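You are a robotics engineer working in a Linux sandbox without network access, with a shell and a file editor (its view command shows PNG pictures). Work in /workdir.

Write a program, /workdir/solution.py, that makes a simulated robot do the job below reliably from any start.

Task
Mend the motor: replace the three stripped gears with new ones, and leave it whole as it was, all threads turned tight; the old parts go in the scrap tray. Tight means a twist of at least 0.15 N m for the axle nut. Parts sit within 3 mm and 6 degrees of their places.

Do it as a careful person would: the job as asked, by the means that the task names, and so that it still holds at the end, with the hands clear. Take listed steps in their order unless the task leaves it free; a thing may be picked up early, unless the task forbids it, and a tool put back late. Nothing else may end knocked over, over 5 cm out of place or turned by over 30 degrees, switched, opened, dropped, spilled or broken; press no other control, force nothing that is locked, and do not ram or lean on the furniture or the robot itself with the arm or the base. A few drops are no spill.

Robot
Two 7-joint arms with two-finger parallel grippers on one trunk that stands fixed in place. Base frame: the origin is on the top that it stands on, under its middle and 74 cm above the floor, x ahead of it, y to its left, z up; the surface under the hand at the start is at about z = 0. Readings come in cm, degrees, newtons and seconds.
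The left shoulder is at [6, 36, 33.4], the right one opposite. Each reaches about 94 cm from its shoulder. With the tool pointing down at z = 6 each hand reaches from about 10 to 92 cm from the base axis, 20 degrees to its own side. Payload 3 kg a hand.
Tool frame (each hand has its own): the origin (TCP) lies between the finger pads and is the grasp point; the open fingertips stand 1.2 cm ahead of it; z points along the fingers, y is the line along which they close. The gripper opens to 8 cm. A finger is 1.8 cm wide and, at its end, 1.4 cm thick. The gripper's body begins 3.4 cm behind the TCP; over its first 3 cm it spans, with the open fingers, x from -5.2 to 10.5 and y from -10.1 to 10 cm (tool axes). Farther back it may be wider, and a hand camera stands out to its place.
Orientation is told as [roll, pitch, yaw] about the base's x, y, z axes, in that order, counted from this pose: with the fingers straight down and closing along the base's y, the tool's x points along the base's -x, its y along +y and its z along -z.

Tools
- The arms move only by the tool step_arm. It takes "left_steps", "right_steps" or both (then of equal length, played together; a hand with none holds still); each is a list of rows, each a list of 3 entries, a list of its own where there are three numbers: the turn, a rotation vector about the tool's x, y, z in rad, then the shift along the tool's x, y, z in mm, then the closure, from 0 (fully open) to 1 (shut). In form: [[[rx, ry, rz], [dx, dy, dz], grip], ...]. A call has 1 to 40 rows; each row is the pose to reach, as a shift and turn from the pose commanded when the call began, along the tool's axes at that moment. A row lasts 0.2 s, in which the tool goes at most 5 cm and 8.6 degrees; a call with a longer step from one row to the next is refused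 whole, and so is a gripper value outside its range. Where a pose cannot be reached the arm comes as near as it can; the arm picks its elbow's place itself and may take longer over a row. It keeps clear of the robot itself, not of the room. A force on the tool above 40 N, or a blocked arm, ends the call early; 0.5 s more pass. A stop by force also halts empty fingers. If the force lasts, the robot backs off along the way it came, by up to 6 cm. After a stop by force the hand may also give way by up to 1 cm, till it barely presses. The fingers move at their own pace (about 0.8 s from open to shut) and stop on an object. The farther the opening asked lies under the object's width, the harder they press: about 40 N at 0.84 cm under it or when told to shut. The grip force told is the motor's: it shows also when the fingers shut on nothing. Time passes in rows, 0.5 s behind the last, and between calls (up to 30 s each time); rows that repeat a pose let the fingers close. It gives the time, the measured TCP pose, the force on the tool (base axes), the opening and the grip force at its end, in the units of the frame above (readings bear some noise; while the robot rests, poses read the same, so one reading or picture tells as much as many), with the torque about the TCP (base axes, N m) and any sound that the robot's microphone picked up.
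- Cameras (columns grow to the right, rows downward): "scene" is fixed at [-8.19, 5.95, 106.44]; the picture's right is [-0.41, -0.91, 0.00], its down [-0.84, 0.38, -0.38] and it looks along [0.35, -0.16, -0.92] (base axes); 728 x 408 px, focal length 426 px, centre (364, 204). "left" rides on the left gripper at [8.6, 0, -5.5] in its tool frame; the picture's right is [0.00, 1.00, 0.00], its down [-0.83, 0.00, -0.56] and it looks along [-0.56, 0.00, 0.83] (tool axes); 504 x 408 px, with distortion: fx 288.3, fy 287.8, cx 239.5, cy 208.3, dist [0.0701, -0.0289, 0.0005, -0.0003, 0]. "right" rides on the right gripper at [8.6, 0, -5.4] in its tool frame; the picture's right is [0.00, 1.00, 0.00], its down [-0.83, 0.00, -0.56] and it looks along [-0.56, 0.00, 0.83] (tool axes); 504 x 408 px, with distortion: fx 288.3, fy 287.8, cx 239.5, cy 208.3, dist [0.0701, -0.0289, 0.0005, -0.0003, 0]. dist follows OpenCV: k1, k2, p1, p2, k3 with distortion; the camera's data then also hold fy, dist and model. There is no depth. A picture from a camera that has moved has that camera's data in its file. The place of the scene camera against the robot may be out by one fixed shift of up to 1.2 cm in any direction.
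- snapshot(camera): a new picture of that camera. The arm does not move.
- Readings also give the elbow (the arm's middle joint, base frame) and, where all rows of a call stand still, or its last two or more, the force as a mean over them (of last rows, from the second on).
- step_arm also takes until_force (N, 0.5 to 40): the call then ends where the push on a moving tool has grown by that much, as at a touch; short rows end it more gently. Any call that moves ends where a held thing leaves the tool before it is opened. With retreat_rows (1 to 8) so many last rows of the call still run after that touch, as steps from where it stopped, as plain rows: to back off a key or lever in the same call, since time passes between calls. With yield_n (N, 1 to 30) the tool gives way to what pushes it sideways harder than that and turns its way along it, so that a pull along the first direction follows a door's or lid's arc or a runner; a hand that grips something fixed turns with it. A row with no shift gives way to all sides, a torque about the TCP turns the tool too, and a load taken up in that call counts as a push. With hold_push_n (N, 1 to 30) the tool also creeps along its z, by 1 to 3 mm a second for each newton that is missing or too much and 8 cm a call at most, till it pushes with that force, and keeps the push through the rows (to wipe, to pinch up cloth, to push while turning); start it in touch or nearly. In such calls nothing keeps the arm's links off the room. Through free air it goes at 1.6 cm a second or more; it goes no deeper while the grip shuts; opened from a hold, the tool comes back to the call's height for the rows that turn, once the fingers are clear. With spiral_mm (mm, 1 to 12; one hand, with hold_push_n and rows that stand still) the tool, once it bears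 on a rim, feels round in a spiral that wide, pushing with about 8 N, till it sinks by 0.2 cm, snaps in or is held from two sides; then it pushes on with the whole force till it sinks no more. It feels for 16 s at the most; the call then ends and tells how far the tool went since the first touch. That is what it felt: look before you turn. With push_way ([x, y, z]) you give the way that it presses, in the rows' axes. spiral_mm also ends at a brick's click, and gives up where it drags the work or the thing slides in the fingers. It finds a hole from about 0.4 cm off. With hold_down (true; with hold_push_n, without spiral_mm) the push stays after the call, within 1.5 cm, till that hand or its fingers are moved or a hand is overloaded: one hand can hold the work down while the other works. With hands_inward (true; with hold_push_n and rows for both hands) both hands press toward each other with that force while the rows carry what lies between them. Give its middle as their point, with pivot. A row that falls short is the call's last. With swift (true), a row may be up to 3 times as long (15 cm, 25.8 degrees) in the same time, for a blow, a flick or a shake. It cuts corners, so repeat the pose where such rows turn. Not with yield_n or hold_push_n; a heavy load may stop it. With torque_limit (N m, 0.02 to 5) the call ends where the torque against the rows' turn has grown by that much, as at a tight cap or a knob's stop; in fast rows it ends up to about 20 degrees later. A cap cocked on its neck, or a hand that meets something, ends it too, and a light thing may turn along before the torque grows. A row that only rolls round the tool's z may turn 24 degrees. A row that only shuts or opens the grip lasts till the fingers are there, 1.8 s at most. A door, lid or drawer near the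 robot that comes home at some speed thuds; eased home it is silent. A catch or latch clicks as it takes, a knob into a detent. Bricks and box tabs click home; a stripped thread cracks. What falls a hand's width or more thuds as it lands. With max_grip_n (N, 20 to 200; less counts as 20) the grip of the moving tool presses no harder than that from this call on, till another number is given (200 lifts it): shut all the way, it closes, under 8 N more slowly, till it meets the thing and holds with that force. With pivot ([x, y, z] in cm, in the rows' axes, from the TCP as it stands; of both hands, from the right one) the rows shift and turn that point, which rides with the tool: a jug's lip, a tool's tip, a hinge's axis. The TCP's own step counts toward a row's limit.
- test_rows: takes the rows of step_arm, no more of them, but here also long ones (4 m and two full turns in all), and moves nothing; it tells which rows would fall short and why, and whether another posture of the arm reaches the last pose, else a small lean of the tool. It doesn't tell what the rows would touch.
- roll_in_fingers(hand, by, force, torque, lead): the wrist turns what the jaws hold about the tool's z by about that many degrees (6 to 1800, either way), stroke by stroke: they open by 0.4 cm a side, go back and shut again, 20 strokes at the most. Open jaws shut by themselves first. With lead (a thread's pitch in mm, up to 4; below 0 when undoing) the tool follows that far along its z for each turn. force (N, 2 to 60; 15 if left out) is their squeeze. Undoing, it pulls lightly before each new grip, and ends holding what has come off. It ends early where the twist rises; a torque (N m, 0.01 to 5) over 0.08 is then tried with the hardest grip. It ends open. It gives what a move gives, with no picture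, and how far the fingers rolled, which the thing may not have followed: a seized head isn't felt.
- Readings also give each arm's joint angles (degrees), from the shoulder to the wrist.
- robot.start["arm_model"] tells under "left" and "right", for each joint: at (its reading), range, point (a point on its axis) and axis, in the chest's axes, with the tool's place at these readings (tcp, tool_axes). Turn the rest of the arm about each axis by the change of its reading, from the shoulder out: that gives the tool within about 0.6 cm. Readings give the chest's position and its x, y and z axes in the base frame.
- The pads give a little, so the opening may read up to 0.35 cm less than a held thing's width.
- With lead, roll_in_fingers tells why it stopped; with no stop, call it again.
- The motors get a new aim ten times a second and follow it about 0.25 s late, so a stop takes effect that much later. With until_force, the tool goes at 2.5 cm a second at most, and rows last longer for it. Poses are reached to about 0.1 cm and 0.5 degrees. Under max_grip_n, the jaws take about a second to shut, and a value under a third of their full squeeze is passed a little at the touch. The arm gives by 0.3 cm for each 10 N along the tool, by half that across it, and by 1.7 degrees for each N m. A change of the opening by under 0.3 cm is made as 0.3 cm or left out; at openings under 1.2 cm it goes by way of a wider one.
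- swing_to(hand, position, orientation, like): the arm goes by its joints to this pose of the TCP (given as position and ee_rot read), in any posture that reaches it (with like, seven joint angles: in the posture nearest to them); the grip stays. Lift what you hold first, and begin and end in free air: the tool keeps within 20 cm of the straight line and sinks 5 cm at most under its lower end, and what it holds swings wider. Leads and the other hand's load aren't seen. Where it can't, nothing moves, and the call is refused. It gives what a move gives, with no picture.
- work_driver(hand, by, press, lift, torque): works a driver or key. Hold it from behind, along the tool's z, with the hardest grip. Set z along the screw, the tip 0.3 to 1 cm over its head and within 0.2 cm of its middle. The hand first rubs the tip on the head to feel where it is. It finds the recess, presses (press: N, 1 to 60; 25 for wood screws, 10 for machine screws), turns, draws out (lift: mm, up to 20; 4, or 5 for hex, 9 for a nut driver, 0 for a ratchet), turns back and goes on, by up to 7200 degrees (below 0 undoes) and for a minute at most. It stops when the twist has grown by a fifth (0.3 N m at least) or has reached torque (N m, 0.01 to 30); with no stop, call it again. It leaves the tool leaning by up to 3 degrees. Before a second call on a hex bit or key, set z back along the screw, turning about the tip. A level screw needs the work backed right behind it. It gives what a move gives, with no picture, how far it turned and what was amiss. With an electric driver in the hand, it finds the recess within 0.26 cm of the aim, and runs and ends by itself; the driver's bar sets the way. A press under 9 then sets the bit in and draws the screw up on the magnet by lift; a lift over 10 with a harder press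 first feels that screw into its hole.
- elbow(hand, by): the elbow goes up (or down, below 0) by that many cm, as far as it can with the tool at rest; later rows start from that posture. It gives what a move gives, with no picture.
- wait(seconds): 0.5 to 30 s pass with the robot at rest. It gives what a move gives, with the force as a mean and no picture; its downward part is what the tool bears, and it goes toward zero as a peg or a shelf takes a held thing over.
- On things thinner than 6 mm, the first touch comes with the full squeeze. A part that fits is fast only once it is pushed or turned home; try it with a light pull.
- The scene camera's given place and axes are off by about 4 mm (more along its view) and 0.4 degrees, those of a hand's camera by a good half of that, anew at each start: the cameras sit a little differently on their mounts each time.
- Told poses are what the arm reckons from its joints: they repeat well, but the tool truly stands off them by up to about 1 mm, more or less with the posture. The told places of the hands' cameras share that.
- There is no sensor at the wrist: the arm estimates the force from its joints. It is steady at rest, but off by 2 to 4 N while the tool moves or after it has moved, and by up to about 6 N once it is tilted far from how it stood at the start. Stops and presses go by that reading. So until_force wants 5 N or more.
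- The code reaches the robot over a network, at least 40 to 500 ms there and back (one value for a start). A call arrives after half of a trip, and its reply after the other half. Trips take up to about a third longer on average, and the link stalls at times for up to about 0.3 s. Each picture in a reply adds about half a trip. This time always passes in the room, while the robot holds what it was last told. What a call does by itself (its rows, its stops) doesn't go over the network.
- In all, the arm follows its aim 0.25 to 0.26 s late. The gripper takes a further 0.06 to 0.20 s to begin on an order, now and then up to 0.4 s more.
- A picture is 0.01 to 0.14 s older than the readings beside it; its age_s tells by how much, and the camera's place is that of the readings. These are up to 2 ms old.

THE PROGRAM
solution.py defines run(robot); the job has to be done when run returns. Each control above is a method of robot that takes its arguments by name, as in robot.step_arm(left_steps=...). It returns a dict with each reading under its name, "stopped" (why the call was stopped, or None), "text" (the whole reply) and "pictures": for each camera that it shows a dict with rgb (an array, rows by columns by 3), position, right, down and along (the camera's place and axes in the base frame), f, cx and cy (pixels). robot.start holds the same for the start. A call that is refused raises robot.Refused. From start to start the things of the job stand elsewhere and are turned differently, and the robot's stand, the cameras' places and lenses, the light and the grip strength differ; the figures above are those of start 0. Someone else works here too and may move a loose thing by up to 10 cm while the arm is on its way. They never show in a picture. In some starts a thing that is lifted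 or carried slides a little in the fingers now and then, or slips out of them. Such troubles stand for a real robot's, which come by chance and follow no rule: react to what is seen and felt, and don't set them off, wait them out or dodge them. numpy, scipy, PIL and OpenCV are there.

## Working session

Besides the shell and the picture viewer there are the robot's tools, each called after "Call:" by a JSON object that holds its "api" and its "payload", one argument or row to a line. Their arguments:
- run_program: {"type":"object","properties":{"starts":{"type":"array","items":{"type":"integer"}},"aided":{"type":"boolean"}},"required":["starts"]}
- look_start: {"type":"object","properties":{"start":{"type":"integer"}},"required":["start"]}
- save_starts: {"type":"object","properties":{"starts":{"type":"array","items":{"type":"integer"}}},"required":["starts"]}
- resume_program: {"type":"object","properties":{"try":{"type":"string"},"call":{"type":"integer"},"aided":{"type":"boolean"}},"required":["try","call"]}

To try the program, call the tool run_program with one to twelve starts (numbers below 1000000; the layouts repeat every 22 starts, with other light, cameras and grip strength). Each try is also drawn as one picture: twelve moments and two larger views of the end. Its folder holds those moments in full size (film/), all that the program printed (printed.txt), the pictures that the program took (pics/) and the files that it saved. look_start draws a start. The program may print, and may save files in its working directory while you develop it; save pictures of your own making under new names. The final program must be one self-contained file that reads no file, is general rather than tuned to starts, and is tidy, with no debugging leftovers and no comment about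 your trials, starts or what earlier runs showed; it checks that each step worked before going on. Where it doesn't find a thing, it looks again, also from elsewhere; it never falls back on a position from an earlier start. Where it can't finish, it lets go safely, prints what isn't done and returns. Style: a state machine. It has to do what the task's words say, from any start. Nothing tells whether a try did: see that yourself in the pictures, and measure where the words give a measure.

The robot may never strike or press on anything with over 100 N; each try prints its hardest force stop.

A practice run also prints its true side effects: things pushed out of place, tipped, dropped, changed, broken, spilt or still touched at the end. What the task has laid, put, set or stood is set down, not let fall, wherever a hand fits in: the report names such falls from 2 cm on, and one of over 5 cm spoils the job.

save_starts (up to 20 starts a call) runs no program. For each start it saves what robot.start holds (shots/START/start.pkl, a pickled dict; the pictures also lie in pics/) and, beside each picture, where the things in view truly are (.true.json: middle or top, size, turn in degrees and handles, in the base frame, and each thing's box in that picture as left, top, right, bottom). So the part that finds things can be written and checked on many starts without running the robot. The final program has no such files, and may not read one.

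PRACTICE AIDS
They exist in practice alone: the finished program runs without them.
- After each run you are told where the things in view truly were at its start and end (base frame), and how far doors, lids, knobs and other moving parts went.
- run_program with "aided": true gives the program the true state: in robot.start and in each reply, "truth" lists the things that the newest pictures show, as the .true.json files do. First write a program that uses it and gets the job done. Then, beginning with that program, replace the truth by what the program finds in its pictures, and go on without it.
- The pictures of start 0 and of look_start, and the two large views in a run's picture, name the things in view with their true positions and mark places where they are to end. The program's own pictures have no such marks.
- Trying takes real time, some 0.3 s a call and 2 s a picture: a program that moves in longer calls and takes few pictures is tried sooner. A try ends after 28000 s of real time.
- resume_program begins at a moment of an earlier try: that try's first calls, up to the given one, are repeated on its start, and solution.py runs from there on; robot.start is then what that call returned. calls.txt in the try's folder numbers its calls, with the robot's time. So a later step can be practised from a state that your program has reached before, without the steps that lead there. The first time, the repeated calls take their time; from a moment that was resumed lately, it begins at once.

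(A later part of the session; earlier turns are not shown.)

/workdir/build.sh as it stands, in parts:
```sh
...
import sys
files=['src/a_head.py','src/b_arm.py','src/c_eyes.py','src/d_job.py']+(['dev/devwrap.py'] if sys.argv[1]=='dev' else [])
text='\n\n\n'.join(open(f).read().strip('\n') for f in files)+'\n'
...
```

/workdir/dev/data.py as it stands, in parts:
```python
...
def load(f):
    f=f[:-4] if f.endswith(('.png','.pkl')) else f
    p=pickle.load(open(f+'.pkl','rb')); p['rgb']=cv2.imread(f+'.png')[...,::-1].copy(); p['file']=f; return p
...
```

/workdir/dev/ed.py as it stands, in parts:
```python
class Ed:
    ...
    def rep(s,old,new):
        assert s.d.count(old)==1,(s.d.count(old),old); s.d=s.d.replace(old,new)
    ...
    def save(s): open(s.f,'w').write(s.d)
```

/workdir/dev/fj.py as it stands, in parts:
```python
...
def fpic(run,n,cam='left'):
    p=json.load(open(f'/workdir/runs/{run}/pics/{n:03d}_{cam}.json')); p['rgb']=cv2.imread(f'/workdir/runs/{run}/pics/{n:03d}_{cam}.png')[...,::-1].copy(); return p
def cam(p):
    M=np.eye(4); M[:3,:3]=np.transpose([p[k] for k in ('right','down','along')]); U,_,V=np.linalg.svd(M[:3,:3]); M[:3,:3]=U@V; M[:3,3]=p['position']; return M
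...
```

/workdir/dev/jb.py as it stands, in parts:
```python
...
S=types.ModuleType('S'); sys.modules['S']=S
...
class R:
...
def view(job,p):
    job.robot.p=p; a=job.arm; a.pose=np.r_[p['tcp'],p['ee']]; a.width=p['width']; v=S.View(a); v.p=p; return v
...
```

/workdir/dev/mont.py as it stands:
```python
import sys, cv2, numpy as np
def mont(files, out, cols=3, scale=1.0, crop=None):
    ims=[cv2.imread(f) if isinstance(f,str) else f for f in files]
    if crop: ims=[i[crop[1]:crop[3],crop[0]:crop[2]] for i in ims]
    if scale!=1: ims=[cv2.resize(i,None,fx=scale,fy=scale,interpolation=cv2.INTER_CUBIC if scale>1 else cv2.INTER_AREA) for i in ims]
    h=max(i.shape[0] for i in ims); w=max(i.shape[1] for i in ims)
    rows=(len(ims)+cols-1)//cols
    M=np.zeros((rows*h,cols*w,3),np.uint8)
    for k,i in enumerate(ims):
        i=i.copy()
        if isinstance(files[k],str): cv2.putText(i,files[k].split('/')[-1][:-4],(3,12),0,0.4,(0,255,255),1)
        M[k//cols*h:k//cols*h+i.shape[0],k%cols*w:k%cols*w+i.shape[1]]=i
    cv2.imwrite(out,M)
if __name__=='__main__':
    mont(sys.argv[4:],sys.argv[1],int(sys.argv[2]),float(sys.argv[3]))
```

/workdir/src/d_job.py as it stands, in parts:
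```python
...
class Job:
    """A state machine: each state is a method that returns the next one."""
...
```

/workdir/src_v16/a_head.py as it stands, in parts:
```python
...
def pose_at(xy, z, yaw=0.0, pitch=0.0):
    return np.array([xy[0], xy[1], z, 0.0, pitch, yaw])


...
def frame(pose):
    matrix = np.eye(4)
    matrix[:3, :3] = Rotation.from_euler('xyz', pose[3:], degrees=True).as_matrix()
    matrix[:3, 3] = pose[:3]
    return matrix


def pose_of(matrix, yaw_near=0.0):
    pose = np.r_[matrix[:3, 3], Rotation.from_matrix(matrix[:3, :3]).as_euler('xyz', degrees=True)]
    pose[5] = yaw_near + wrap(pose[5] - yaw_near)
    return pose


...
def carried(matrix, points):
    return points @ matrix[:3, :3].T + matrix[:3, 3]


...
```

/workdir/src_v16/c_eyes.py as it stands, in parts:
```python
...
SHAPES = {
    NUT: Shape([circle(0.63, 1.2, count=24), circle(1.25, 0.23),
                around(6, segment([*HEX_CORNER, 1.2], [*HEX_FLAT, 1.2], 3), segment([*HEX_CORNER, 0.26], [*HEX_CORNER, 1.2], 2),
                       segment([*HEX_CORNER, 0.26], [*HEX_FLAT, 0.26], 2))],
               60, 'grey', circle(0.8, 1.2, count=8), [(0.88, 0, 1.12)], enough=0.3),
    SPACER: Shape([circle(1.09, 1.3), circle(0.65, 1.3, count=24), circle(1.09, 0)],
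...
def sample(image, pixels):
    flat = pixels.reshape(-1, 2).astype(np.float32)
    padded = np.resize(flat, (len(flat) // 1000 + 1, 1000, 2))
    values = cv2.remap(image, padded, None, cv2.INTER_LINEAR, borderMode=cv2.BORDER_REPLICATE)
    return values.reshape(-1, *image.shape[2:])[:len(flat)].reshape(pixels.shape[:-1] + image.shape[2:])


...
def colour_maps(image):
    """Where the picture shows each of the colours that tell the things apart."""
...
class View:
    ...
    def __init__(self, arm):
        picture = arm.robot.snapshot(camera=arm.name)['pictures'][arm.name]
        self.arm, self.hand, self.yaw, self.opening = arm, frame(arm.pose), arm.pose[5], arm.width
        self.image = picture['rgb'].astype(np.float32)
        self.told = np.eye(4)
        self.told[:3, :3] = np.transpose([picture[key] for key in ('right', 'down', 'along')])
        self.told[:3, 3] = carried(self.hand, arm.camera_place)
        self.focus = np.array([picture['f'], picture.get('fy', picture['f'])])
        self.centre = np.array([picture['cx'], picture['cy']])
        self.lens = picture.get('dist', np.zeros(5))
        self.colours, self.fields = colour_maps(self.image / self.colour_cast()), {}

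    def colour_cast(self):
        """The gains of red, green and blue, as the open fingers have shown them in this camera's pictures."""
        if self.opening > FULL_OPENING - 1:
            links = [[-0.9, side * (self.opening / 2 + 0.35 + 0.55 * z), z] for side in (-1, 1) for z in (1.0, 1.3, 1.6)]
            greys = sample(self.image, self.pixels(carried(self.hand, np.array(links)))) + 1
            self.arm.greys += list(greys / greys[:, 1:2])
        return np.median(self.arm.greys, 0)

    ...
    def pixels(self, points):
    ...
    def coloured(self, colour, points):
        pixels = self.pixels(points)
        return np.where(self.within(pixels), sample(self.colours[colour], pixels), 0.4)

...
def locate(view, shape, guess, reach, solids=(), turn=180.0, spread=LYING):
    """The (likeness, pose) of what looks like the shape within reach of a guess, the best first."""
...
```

```bash
cd /workdir/dev && cat > t84.py <<'E'
from fj import *
run='059_start476'
st=pickle.load(open("/workdir/shots/476/start.pkl","rb")); r=R(); r.start=st; j=S.Job(r)
rel=np.linalg.inv(cam(st['pictures']['left']))@S.frame(j.arm.pose)
def v(n):
    p=fpic(run,n); h=S.pose_of(cam(p)@rel); p['tcp'],p['ee'],p['width']=h[:3],h[3:],8.0; return view(j,p)
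v(9)
for n in (12,22,27,36,156,164):
    w=v(n); sh=S.SHAPES[S.NEW_GEAR]
    print(n,np.median(j.arm.greys,0),[(round(s,2),p[:2]) for s,p in S.locate(w,sh,S.pose_at([23,-8],S.PEG_SEAT),40)])
    if n<30:
      for g in ([26.3,-21.5],[24.6,-28.8],[22.9,-36.1]):
        f=S.carried(S.frame(S.pose_at(g,2.3)),sh.face); print('   grey',w.coloured('grey',f).mean().round(2),'table',w.coloured('table',f).mean().round(2),S.sample(w.image,w.pixels(f)).mean(0))
E
python3 t84.py
```

```text
12 [1.16 1.   0.96] [(np.float64(0.92), array([ 23.21, -36.48])), (np.float64(0.9), array([ 26.67, -21.7 ]))]
   grey 1.0 table 0.0 [250.72 228.54 213.32]
   grey 1.0 table 0.0 [237.4  211.   186.31]
   grey 1.0 table 0.0 [137.56 114.87  96.89]
22 [1.16 1.   0.95] [(np.float64(0.93), array([ 23.16, -36.43])), (np.float64(0.9), array([ 26.66, -21.68]))]
   grey 1.0 table 0.0 [254.62 247.29 232.91]
   grey 0.64 table 0.36 [252.78 241.79 220.56]
   grey 1.0 table 0.0 [171.4  143.98 123.16]
27 [1.16 1.   0.96] [(np.float64(0.9), array([ 23.18, -36.51])), (np.float64(0.88), array([ 26.73, -21.8 ]))]
   grey 0.95 table 0.05 [249.82 242.85 231.84]
   grey 0.34 table 0.66 [242.78 230.67 205.49]
   grey 1.0 table 0.0 [151.14 125.63 105.53]
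36 [1.16 1.   0.95] [(np.float64(0.93), array([ 23.16, -36.4 ])), (np.float64(0.9), array([ 26.65, -21.64]))]
156 [1.16 1.   0.95] [(np.float64(0.9), array([ 23.14, -36.54])), (np.float64(0.89), array([ 26.62, -21.73]))]
164 [1.16 1.   0.95] [(np.float64(0.93), array([ 23.18, -36.4 ])), (np.float64(0.88), array([ 26.65, -21.66])), (np.float64(0.73), array([ 24.95, -29.03]))]
```

```bash
cd /workdir && python3 - <<'E'
import sys; sys.path.insert(0,'dev')
from ed import Ed
e=Ed('c_eyes.py')
e.rep('''        self.colours, self.fields = colour_maps(self.image / self.colour_cast()), {}
''','''        washed_out = (self.image.max(2, keepdims=True) > 248) & (self.image.min(2, keepdims=True) > 180)
        self.colours, self.fields = colour_maps(np.where(washed_out, 255, self.image / self.colour_cast())), {}
''')
e.save()
E
cd dev; python3 t84.py | cut -c1-200; python3 - <<'E'
import glob,cv2,numpy as np
out=[]
for d in sorted(glob.glob('/workdir/runs/0[45][4589]_start*')):
    fs=sorted(glob.glob(d+'/pics/*_left.png'))[1:5]
    if not fs: continue
    ims=[cv2.imread(f) for f in fs]
    out.append((round(max(((i.max(2)>248)&(i.min(2)>180)).mean() for i in ims),3), round(max(((i[...,1]>248)&(i.min(2)>180)&(i[...,1].astype(int)>i[...,2].astype(int)+12)&(i[...,1].astype(int)>i[...,0].astype(int)+12)).mean() for i in ims),4), d[-12:]))
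print(len(out),sorted(out)[-5:], max(o[1] for o in out))
E
cd ..; rm -rf src_v17; cp -r src src_v17; ./build.sh final; cp solution.py dev/final_v17.py
```

```text
12 [1.16 1.   0.96] [(np.float64(0.94), array([ 24.99, -29.14])), (np.float64(0.92), array([ 23.21, -36.48])), (np.float64(0.9), array([ 26.67, -21.7 ]))]
   grey 1.0 table 0.0 [250.72 228.54 213.32]
   grey 1.0 table 0.0 [237.4  211.   186.31]
   grey 1.0 table 0.0 [137.56 114.87  96.89]
22 [1.16 1.   0.95] [(np.float64(0.93), array([ 24.89, -29.05])), (np.float64(0.93), array([ 23.16, -36.43])), (np.float64(0.9), array([ 26.64, -21.66]))]
   grey 1.0 table 0.0 [254.62 247.29 232.91]
   grey 1.0 table 0.0 [252.78 241.79 220.56]
   grey 1.0 table 0.0 [171.4  143.98 123.16]
27 [1.16 1.   0.96] [(np.float64(0.93), array([ 24.92, -29.12])), (np.float64(0.9), array([ 23.18, -36.51])), (np.float64(0.88), array([ 26.73, -21.8 ]))]
   grey 1.0 table 0.0 [249.82 242.85 231.84]
   grey 1.0 table 0.0 [242.78 230.67 205.49]
   grey 1.0 table 0.0 [151.14 125.63 105.53]
36 [1.16 1.   0.95] [(np.float64(0.93), array([ 23.16, -36.4 ])), (np.float64(0.9), array([ 24.95, -29.03])), (np.float64(0.9), array([ 26.65, -21.64]))]
156 [1.16 1.   0.95] [(np.float64(0.93), array([ 24.9 , -29.14])), (np.float64(0.9), array([ 23.14, -36.54])), (np.float64(0.89), array([ 26.62, -21.73]))]
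164 [1.16 1.   0.95] [(np.float64(0.93), array([ 23.18, -36.4 ])), (np.float64(0.9), array([ 24.96, -29.03])), (np.float64(0.88), array([ 26.65, -21.66]))]
70 [(np.float64(0.124), np.float64(0.0), '045_start411'), (np.float64(0.124), np.float64(0.0), '059_start477'), (np.float64(0.131), np.float64(0.0), '055_start464'), (np.float64(0.148), np.float64(0.0), '059_start475'), (np.float64(0.178), np.float64(0.0), '059_start483')] 0.0
```

Call:
{"api": "run_program", "payload": {
  "starts": [486,487,488,489,490,491,492,493,494,498]
}}

```text
start 486: the program ran to its end; ended at 883 s after 361 calls; force stops 0; side effects: none; picture: runs/061_start486/film.png
truly, at the start (base frame, cm): planet gear middle [23.8, -20.5, 2.9], turned -95.0 degrees; planet gear middle [23.2, -28.0, 2.9], turned -64.0 degrees; planet gear middle [22.5, -35.5, 2.9], turned -33.0 degrees; hub shell middle [15.0, -8.0, 9.0], turned -90.0 degrees; axle nut middle [15.0, -8.0, 14.9], turned -90.0 degrees; mot scrap top [22.0, 15.1, 0.4], turned -82.0 degrees; yellow lead middle [38.2, -57.6, 0.3]; hub motor leaflet middle [44.2, -6.6, 13.3], turned -94.0 degrees; green lead middle [30.3, -57.5, 0.3]; white lead middle [45.9, -56.0, 0.3]; yellow plug middle [36.1, -67.1, 0.6], turned 0.0 degrees; white plug middle [43.9, -65.6, 0.6], turned 0.0 degrees; yellow plug middle [40.1, -67.1, 0.6], turned 0.0 degrees; green plug middle [32.3, -67.1, 0.6], turned 0.0 degrees; green plug middle [28.3, -67.1, 0.6], turned 0.0 degrees; white plug middle [47.9, -65.6, 0.6], turned 0.0 degrees
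truly, at the end (base frame, cm): hub shell middle [15.0, -8.0, 9.0], turned -90.0 degrees; axle nut middle [15.0, -8.0, 14.9], turned -110.0 degrees; stripped gear middle [22.4, 10.6, 1.0], turned -90.0 degrees; stripped gear middle [21.5, 17.5, 1.0], turned -90.0 degrees; stripped gear middle [22.4, 10.7, 2.2], turned -94.0 degrees; mot scrap top [22.0, 15.1, 0.4], turned -82.0 degrees; scrap tray middle [22.0, 15.1, 1.5], turned -82.0 degrees; hub motor core middle [15.0, -8.0, 8.0], turned -90.0 degrees; hub motor leaflet middle [44.2, -6.6, 13.3], turned -94.0 degrees; gear board middle [23.2, -28.0, 1.5], turned -95.0 degrees
The motor is mended.

start 487: the program ran to its end; ended at 1007 s after 384 calls; force stops 0; side effects: none; picture: runs/061_start487/film.png
truly, at the start (base frame, cm): planet gear middle [21.3, -15.4, 2.9], turned -92.0 degrees; planet gear middle [21.0, -22.9, 2.9], turned -61.0 degrees; planet gear middle [20.8, -30.3, 2.9], turned -30.0 degrees; hub shell middle [15.0, 2.0, 9.0], turned -90.0 degrees; axle spacer middle [15.0, 2.0, 13.6], turned -90.0 degrees; axle nut middle [15.0, 2.0, 14.9], turned -90.0 degrees; hub motor leaflet middle [44.1, 2.6, 13.3], turned -75.0 degrees
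truly, at the end (base frame, cm): hub shell middle [15.0, 2.0, 9.0], turned -90.0 degrees; axle spacer middle [15.0, 2.0, 13.6], turned -64.0 degrees; axle nut middle [15.0, 2.0, 14.9], turned -48.0 degrees; stripped gear middle [19.3, 20.9, 1.0], turned -91.0 degrees; stripped gear middle [21.2, 27.4, 1.0], turned -31.0 degrees; stripped gear middle [23.1, 31.4, 1.0], turned 9.0 degrees; mot scrap top [19.9, 27.4, 0.4], turned -97.0 degrees; scrap tray middle [19.9, 27.4, 1.5], turned -97.0 degrees; hub motor core middle [15.0, 2.0, 8.0], turned -90.0 degrees; hub motor leaflet middle [44.1, 2.6, 13.3], turned -75.0 degrees; yellow t-shirt middle [33.1, 54.1, 3.5], its own corners (two of the hem, then the upper outer ends) [[27.1, 51.7, 0.1], [32.2, 56.4, 0.1], [43.9, 53.1, 0.1], [35.6, 50.2, 0.1]], the middle of its top edge [34.7, 51.9, 7.6], 17% lying open
The motor is mended.

start 488: the program ran to its end; ended at 871 s after 366 calls; force stops 0; side effects: none; picture: runs/061_start488/film.png
truly, at the start (base frame, cm): planet gear middle [23.6, -14.4, 2.9], turned -95.0 degrees; planet gear middle [22.9, -21.8, 2.9], turned -64.0 degrees; planet gear middle [22.2, -29.3, 2.9], turned -33.0 degrees; hub shell middle [15.0, 2.0, 9.0], turned -90.0 degrees; axle nut middle [15.0, 2.0, 14.9], turned -90.0 degrees; mot scrap top [24.6, 22.5, 0.4], turned -101.0 degrees; hub motor leaflet middle [44.0, 2.0, 13.3], turned -90.0 degrees; white lead middle [45.9, -46.0, 0.3]
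truly, at the end (base frame, cm): hub shell middle [15.0, 2.0, 9.0], turned -90.0 degrees; axle nut middle [15.0, 2.0, 14.9], turned 74.0 degrees; stripped gear middle [25.7, 20.0, 1.0], turned -15.0 degrees; stripped gear middle [24.9, 24.9, 1.0], turned -46.0 degrees; stripped gear middle [23.3, 16.0, 1.0], turned -95.0 degrees; mot scrap top [24.6, 22.5, 0.4], turned -101.0 degrees; hub motor core middle [15.0, 2.0, 8.0], turned -90.0 degrees; scrap tray middle [24.6, 22.5, 1.5], turned -101.0 degrees; hub motor leaflet middle [44.0, 2.0, 13.3], turned -90.0 degrees; gear board middle [22.9, -21.8, 1.5], turned -95.0 degrees
The motor is mended.

start 489: the program ran to its end; ended at 927 s after 362 calls; force stops 0; side effects: none; picture: runs/061_start489/film.png
truly, at the start (base frame, cm): planet gear middle [27.3, -24.5, 2.9], turned -103.0 degrees; planet gear middle [25.7, -31.8, 2.9], turned -72.0 degrees; hub shell middle [15.0, -8.0, 9.0], turned -90.0 degrees; axle nut middle [15.0, -8.0, 14.9], turned -90.0 degrees; mot scrap top [23.1, 17.3, 0.4], turned -88.0 degrees; hub motor leaflet middle [45.1, -6.3, 13.3], turned -85.0 degrees; white lead middle [45.9, -56.0, 0.3]; yellow lead middle [38.2, -57.6, 0.3]; green lead middle [30.3, -57.5, 0.3]; white plug middle [43.9, -65.6, 0.6], turned 0.0 degrees; yellow plug middle [40.1, -67.1, 0.6], turned 0.0 degrees; white plug middle [47.9, -65.6, 0.6], turned 0.0 degrees; yellow plug middle [36.1, -67.1, 0.6], turned 0.0 degrees; green plug middle [32.3, -67.1, 0.6], turned 0.0 degrees
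truly, at the end (base frame, cm): hub shell middle [15.0, -8.0, 9.0], turned -90.0 degrees; axle nut middle [15.0, -8.0, 14.9], turned -109.0 degrees; stripped gear middle [23.4, 10.5, 1.0], turned -90.0 degrees; stripped gear middle [26.4, 17.5, 1.0], turned 0.0 degrees; stripped gear middle [20.9, 17.4, 1.0], turned -5.0 degrees; mot scrap top [23.1, 17.3, 0.4], turned -88.0 degrees; scrap tray middle [23.1, 17.3, 1.5], turned -88.0 degrees; hub motor core middle [15.0, -8.0, 8.0], turned -90.0 degrees; hub motor leaflet middle [45.1, -6.3, 13.3], turned -85.0 degrees; yellow t-shirt middle [33.1, 44.1, 3.5], its own corners (two of the hem, then the upper outer ends) [[27.1, 41.7, 0.1], [32.2, 46.4, 0.1], [43.9, 43.1, 0.1], [35.5, 40.3, 0.1]], the middle of its top edge [34.7, 41.9, 7.6], 17% lying open
The motor is mended.

start 490: the program ran to its end; ended at 821 s after 383 calls; force stops 0; side effects: none; picture: runs/061_start490/film.png
truly, at the start (base frame, cm): planet gear middle [24.9, -26.1, 2.9], turned -82.0 degrees; planet gear middle [26.0, -33.6, 2.9], turned -51.0 degrees; planet gear middle [27.0, -41.0, 2.9], turned -20.0 degrees; hub shell middle [15.0, -8.0, 9.0], turned -90.0 degrees; axle nut middle [15.0, -8.0, 14.9], turned -90.0 degrees; mot scrap top [20.5, 17.9, 0.4], turned -106.0 degrees; hub motor leaflet middle [44.4, -8.2, 13.3], turned -90.0 degrees; gear board middle [26.0, -33.6, 1.5], turned -82.0 degrees; white lead middle [45.9, -56.0, 0.3]; yellow lead middle [38.2, -57.6, 0.3]; green lead middle [30.3, -57.5, 0.3]; blue lead middle [22.6, -57.6, 0.3]
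truly, at the end (base frame, cm): hub shell middle [15.0, -8.0, 9.0], turned -90.0 degrees; axle spacer middle [15.0, -8.0, 13.7], turned -90.0 degrees; axle nut middle [13.0, 8.4, 0.6], turned 140.0 degrees; stripped gear middle [18.4, 11.3, 1.0], turned -105.0 degrees; stripped gear middle [22.5, 19.9, 1.0], turned -15.0 degrees; stripped gear middle [16.0, 16.8, 1.0], turned -3.0 degrees; mot scrap top [20.5, 17.9, 0.4], turned -106.0 degrees; hub motor core middle [15.0, -8.0, 8.0], turned -90.0 degrees; scrap tray middle [20.5, 17.9, 1.5], turned -106.0 degrees; hub motor leaflet middle [44.4, -8.2, 13.3], turned -90.0 degrees
scrap: the tray is not seen in its place
fit: the part has left the fingers
search: axle nut lies where the hand has no room
search: axle nut lies where the hand has no room
Not done: fit axle nut

start 491: the program ran to its end; ended at 912 s after 356 calls; force stops 0; side effects: none; picture: runs/061_start491/film.png
truly, at the start (base frame, cm): planet gear middle [27.0, -22.8, 2.9], turned -100.0 degrees; planet gear middle [25.7, -30.2, 2.9], turned -69.0 degrees; planet gear middle [24.4, -37.6, 2.9], turned -38.0 degrees; hub shell middle [15.0, -8.0, 9.0], turned -90.0 degrees; axle nut middle [15.0, -8.0, 14.9], turned -90.0 degrees; mot scrap top [18.2, 17.6, 0.4], turned -115.0 degrees; hub motor leaflet middle [43.8, -6.0, 13.3], turned -91.0 degrees; green lead middle [30.3, -57.5, 0.3]; yellow lead middle [38.2, -57.6, 0.3]; blue lead middle [22.6, -57.6, 0.3]; white lead middle [45.9, -56.0, 0.3]; gear board middle [25.7, -30.2, 1.5], turned -100.0 degrees; green plug middle [32.3, -67.1, 0.6], turned 0.0 degrees; green plug middle [28.3, -67.1, 0.6], turned 0.0 degrees; yellow plug middle [36.1, -67.1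, 0.6], turned 0.0 degrees; blue plug middle [24.5, -67.1, 0.6], turned 0.0 degrees
truly, at the end (base frame, cm): hub shell middle [15.0, -8.0, 9.0], turned -89.0 degrees; axle nut middle [15.0, -8.0, 14.9], turned -50.0 degrees; stripped gear middle [18.6, 14.7, 1.0], turned -30.0 degrees; stripped gear middle [15.4, 11.5, 1.0], turned -120.0 degrees; stripped gear middle [18.9, 20.1, 1.0], turned -50.0 degrees; mot scrap top [18.2, 17.6, 0.4], turned -115.0 degrees; scrap tray middle [18.2, 17.6, 1.5], turned -115.0 degrees; hub motor core middle [15.0, -8.0, 8.0], turned -90.0 degrees; hub motor leaflet middle [43.8, -6.0, 13.3], turned -91.0 degrees; yellow t-shirt middle [33.1, 44.1, 3.5], its own corners (two of the hem, then the upper outer ends) [[27.1, 41.7, 0.1], [32.2, 46.4, 0.1], [43.9, 43.1, 0.1], [35.5, 40.3, 0.1]], the middle of its top edge [34.7, 41.9, 7.6], 17% lying open
The motor is mended.

start 492: the program ran to its end; ended at 979 s after 391 calls; force stops 0; side effects: none; picture: runs/061_start492/film.png
truly, at the start (base frame, cm): planet gear middle [22.4, -14.7, 2.9], turned -88.0 degrees; planet gear middle [22.7, -22.2, 2.9], turned -57.0 degrees; planet gear middle [23.0, -29.7, 2.9], turned -26.0 degrees; hub shell middle [15.0, 2.0, 9.0], turned -90.0 degrees; axle nut middle [15.0, 2.0, 14.9], turned -90.0 degrees; hub motor leaflet middle [45.4, 4.9, 13.3], turned -91.0 degrees
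truly, at the end (base frame, cm): hub shell middle [15.0, 2.0, 9.0], turned -90.0 degrees; stripped gear middle [26.0, 26.7, 1.0], turned -15.0 degrees; stripped gear middle [23.0, 20.6, 1.0], turned -105.0 degrees; stripped gear middle [22.9, 32.1, 1.0], turned -5.0 degrees; mot scrap top [24.4, 27.1, 0.4], turned -101.0 degrees; scrap tray middle [24.4, 27.1, 1.5], turned -101.0 degrees; hub motor core middle [15.0, 2.0, 8.0], turned -90.0 degrees; hub motor leaflet middle [45.4, 4.9, 13.3], turned -91.0 degrees; yellow t-shirt middle [33.1, 54.1, 3.5], its own corners (two of the hem, then the upper outer ends) [[27.1, 51.7, 0.1], [32.2, 56.4, 0.1], [43.9, 53.1, 0.1], [35.6, 50.2, 0.1]], the middle of its top edge [34.7, 51.9, 7.6], 17% lying open
fit: the part has left the fingers
The motor is mended.

start 493: the program ran to its end; ended at 965 s after 391 calls; force stops 0; side effects: none; picture: runs/061_start493/film.png
truly, at the start (base frame, cm): planet gear middle [22.9, -20.7, 2.9], turned -93.0 degrees; planet gear middle [22.5, -28.2, 2.9], turned -62.0 degrees; planet gear middle [22.1, -35.7, 2.9], turned -31.0 degrees; hub shell middle [15.0, -8.0, 9.0], turned -90.0 degrees; axle nut middle [15.0, -8.0, 14.9], turned -90.0 degrees; mot scrap top [22.4, 16.1, 0.4], turned -98.0 degrees; hub motor leaflet middle [43.0, -7.0, 13.3], turned -88.0 degrees; white lead middle [45.9, -56.0, 0.3]; yellow lead middle [38.2, -57.6, 0.3]; white plug middle [43.9, -65.6, 0.6], turned 0.0 degrees; white plug middle [47.9, -65.6, 0.6], turned 0.0 degrees; yellow plug middle [40.1, -67.1, 0.6], turned 0.0 degrees; yellow plug middle [36.1, -67.1, 0.6], turned 0.0 degrees; green plug middle [32.3, -67.1, 0.6], turned 0.0 degrees
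truly, at the end (base frame, cm): hub shell middle [15.0, -8.0, 9.0], turned -90.0 degrees; axle nut middle [15.0, -8.0, 14.9], turned -109.0 degrees; stripped gear middle [23.8, 13.4, 1.0], turned 0.0 degrees; stripped gear middle [21.5, 9.2, 1.0], turned -104.0 degrees; stripped gear middle [20.7, 18.9, 1.0], turned -20.0 degrees; mot scrap top [22.4, 16.1, 0.4], turned -98.0 degrees; scrap tray middle [22.4, 16.1, 1.5], turned -98.0 degrees; hub motor core middle [15.0, -8.0, 8.0], turned -90.0 degrees; hub motor leaflet middle [43.0, -7.0, 13.3], turned -88.0 degrees; gear board middle [22.5, -28.2, 1.5], turned -93.0 degrees; yellow t-shirt middle [33.1, 44.1, 3.5], its own corners (two of the hem, then the upper outer ends) [[27.1, 41.7, 0.1], [32.2, 46.4, 0.1], [43.9, 43.1, 0.1], [35.5, 40.3, 0.1]], the middle of its top edge [34.7, 41.9, 7.6], 17% lying open
The motor is mended.

start 494: the program ran to its end; ended at 989 s after 445 calls; force stops 0; side effects: none; picture: runs/061_start494/film.png
truly, at the start (base frame, cm): planet gear middle [20.5, -3.2, 2.9], turned -80.0 degrees; planet gear middle [21.8, -10.6, 2.9], turned -49.0 degrees; planet gear middle [23.2, -18.0, 2.9], turned -18.0 degrees; hub shell middle [15.0, 12.0, 9.0], turned -90.0 degrees; axle nut middle [15.0, 12.0, 14.9], turned -90.0 degrees; mot scrap top [25.0, 32.9, 0.4], turned -92.0 degrees; hub motor leaflet middle [43.3, 12.2, 13.3], turned -90.0 degrees; yellow t-shirt middle [33.1, 64.1, 3.5], its own corners (two of the hem, then the upper outer ends) [[27.1, 61.7, 0.1], [32.2, 66.4, 0.1], [43.9, 63.1, 0.1], [35.5, 60.3, 0.1]], the middle of its top edge [34.7, 61.9, 7.6], 17% lying open
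truly, at the end (base frame, cm): planet gear middle [11.6, 12.0, 8.9], turned -7.0 degrees; planet gear middle [16.7, 9.1, 8.9], turned 153.0 degrees; planet gear middle [16.7, 14.9, 8.9], turned 6.0 degrees; hub shell middle [15.0, 12.0, 9.0], turned -90.0 degrees; axle spacer middle [15.0, 12.0, 13.6], turned -47.0 degrees; axle nut middle [15.0, 12.0, 14.9], turned -170.0 degrees; stripped gear middle [27.2, 35.1, 1.0], turned -165.0 degrees; stripped gear middle [23.6, 30.7, 1.0], turned -175.0 degrees; stripped gear middle [25.0, 25.9, 1.0], turned 90.0 degrees; mot scrap top [25.0, 32.9, 0.4], turned -92.0 degrees; scrap tray middle [25.0, 32.9, 1.5], turned -92.0 degrees; hub motor leaflet middle [43.3, 12.2, 13.3], turned -90.0 degrees; hub motor core middle [15.0, 12.0, 8.0], turned -90.0 degrees; yellow t-shirt middle [33.1, 64.1, 3.5], its own corners (two of the hem, then the upper outer ends) [[27.1, 61.7, 0.1], [32.2, 66.4, 0.1], [43.9, 63.1, 0.1], [35.5, 60.3, 0.1]], the middle of its top edge [34.7, 61.9, 7.6], 17% lying open
set_aside: the part has left the fingers
The motor is mended.

start 498: the program ran to its end; ended at 956 s after 364 calls; force stops 0; side effects: none; picture: runs/061_start498/film.png
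truly, at the start (base frame, cm): planet gear middle [26.3, -21.5, 2.9], turned -103.0 degrees; planet gear middle [24.6, -28.8, 2.9], turned -72.0 degrees; planet gear middle [22.8, -36.1, 2.9], turned -41.0 degrees; hub shell middle [15.0, -8.0, 9.0], turned -90.0 degrees; axle nut middle [15.0, -8.0, 14.9], turned -90.0 degrees; mot scrap top [22.8, 16.9, 0.4], turned -92.0 degrees; hub motor leaflet middle [43.8, -4.6, 13.3], turned -89.0 degrees; green lead middle [30.3, -57.5, 0.3]; yellow lead middle [38.2, -57.6, 0.3]; blue lead middle [22.6, -57.6, 0.3]; white lead middle [45.9, -56.0, 0.3]; green plug middle [32.3, -67.1, 0.6], turned 0.0 degrees; green plug middle [28.3, -67.1, 0.6], turned 0.0 degrees; yellow plug middle [36.1, -67.1, 0.6], turned 0.0 degrees; blue plug middle [24.5, -67.1, 0.6], turned 0.0 degrees; yellow plug middle [40.1, -67.1, 0.6], turned 0.0 degrees
truly, at the end (base frame, cm): hub shell middle [15.0, -8.0, 9.0], turned -90.0 degrees; axle nut middle [15.0, -8.0, 14.9], turned -108.0 degrees; stripped gear middle [22.5, 9.8, 1.0], turned -90.0 degrees; stripped gear middle [22.7, 14.8, 1.0], turned -90.0 degrees; stripped gear middle [20.6, 19.6, 1.0], turned -20.0 degrees; mot scrap top [22.8, 16.9, 0.4], turned -92.0 degrees; scrap tray middle [22.8, 16.9, 1.5], turned -92.0 degrees; hub motor core middle [15.0, -8.0, 8.0], turned -90.0 degrees; hub motor leaflet middle [43.8, -4.6, 13.3], turned -89.0 degrees; yellow t-shirt middle [33.1, 44.1, 3.5], its own corners (two of the hem, then the upper outer ends) [[27.1, 41.7, 0.1], [32.2, 46.4, 0.1], [43.9, 43.1, 0.1], [35.6, 40.2, 0.1]], the middle of its top edge [34.7, 41.9, 7.6], 17% lying open
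The motor is mended.
```

```bash
cd /workdir && python3 dev/mont.py v/m.png 3 1.0 $(ls runs/061_start492/pics/*_left.png | tail -3) $(ls runs/061_start490/pics/*_left.png | tail -3); cmp solution.py dev/final_v17.py && echo same; grep -niE "# dev|pickle|truth|start [0-9]|trial" solution.py
```

```text
same
```

View /workdir/v/m.png

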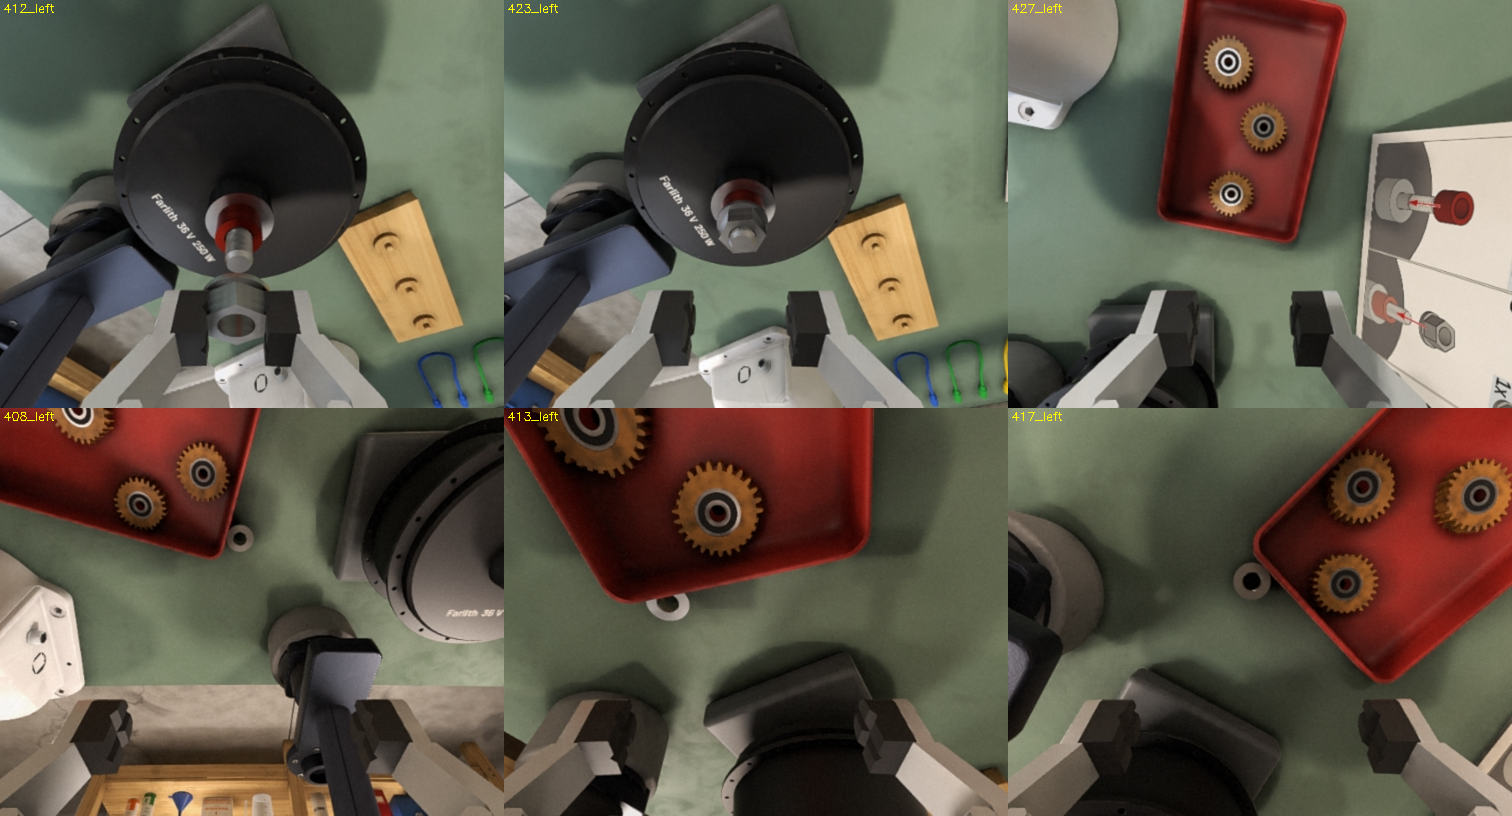

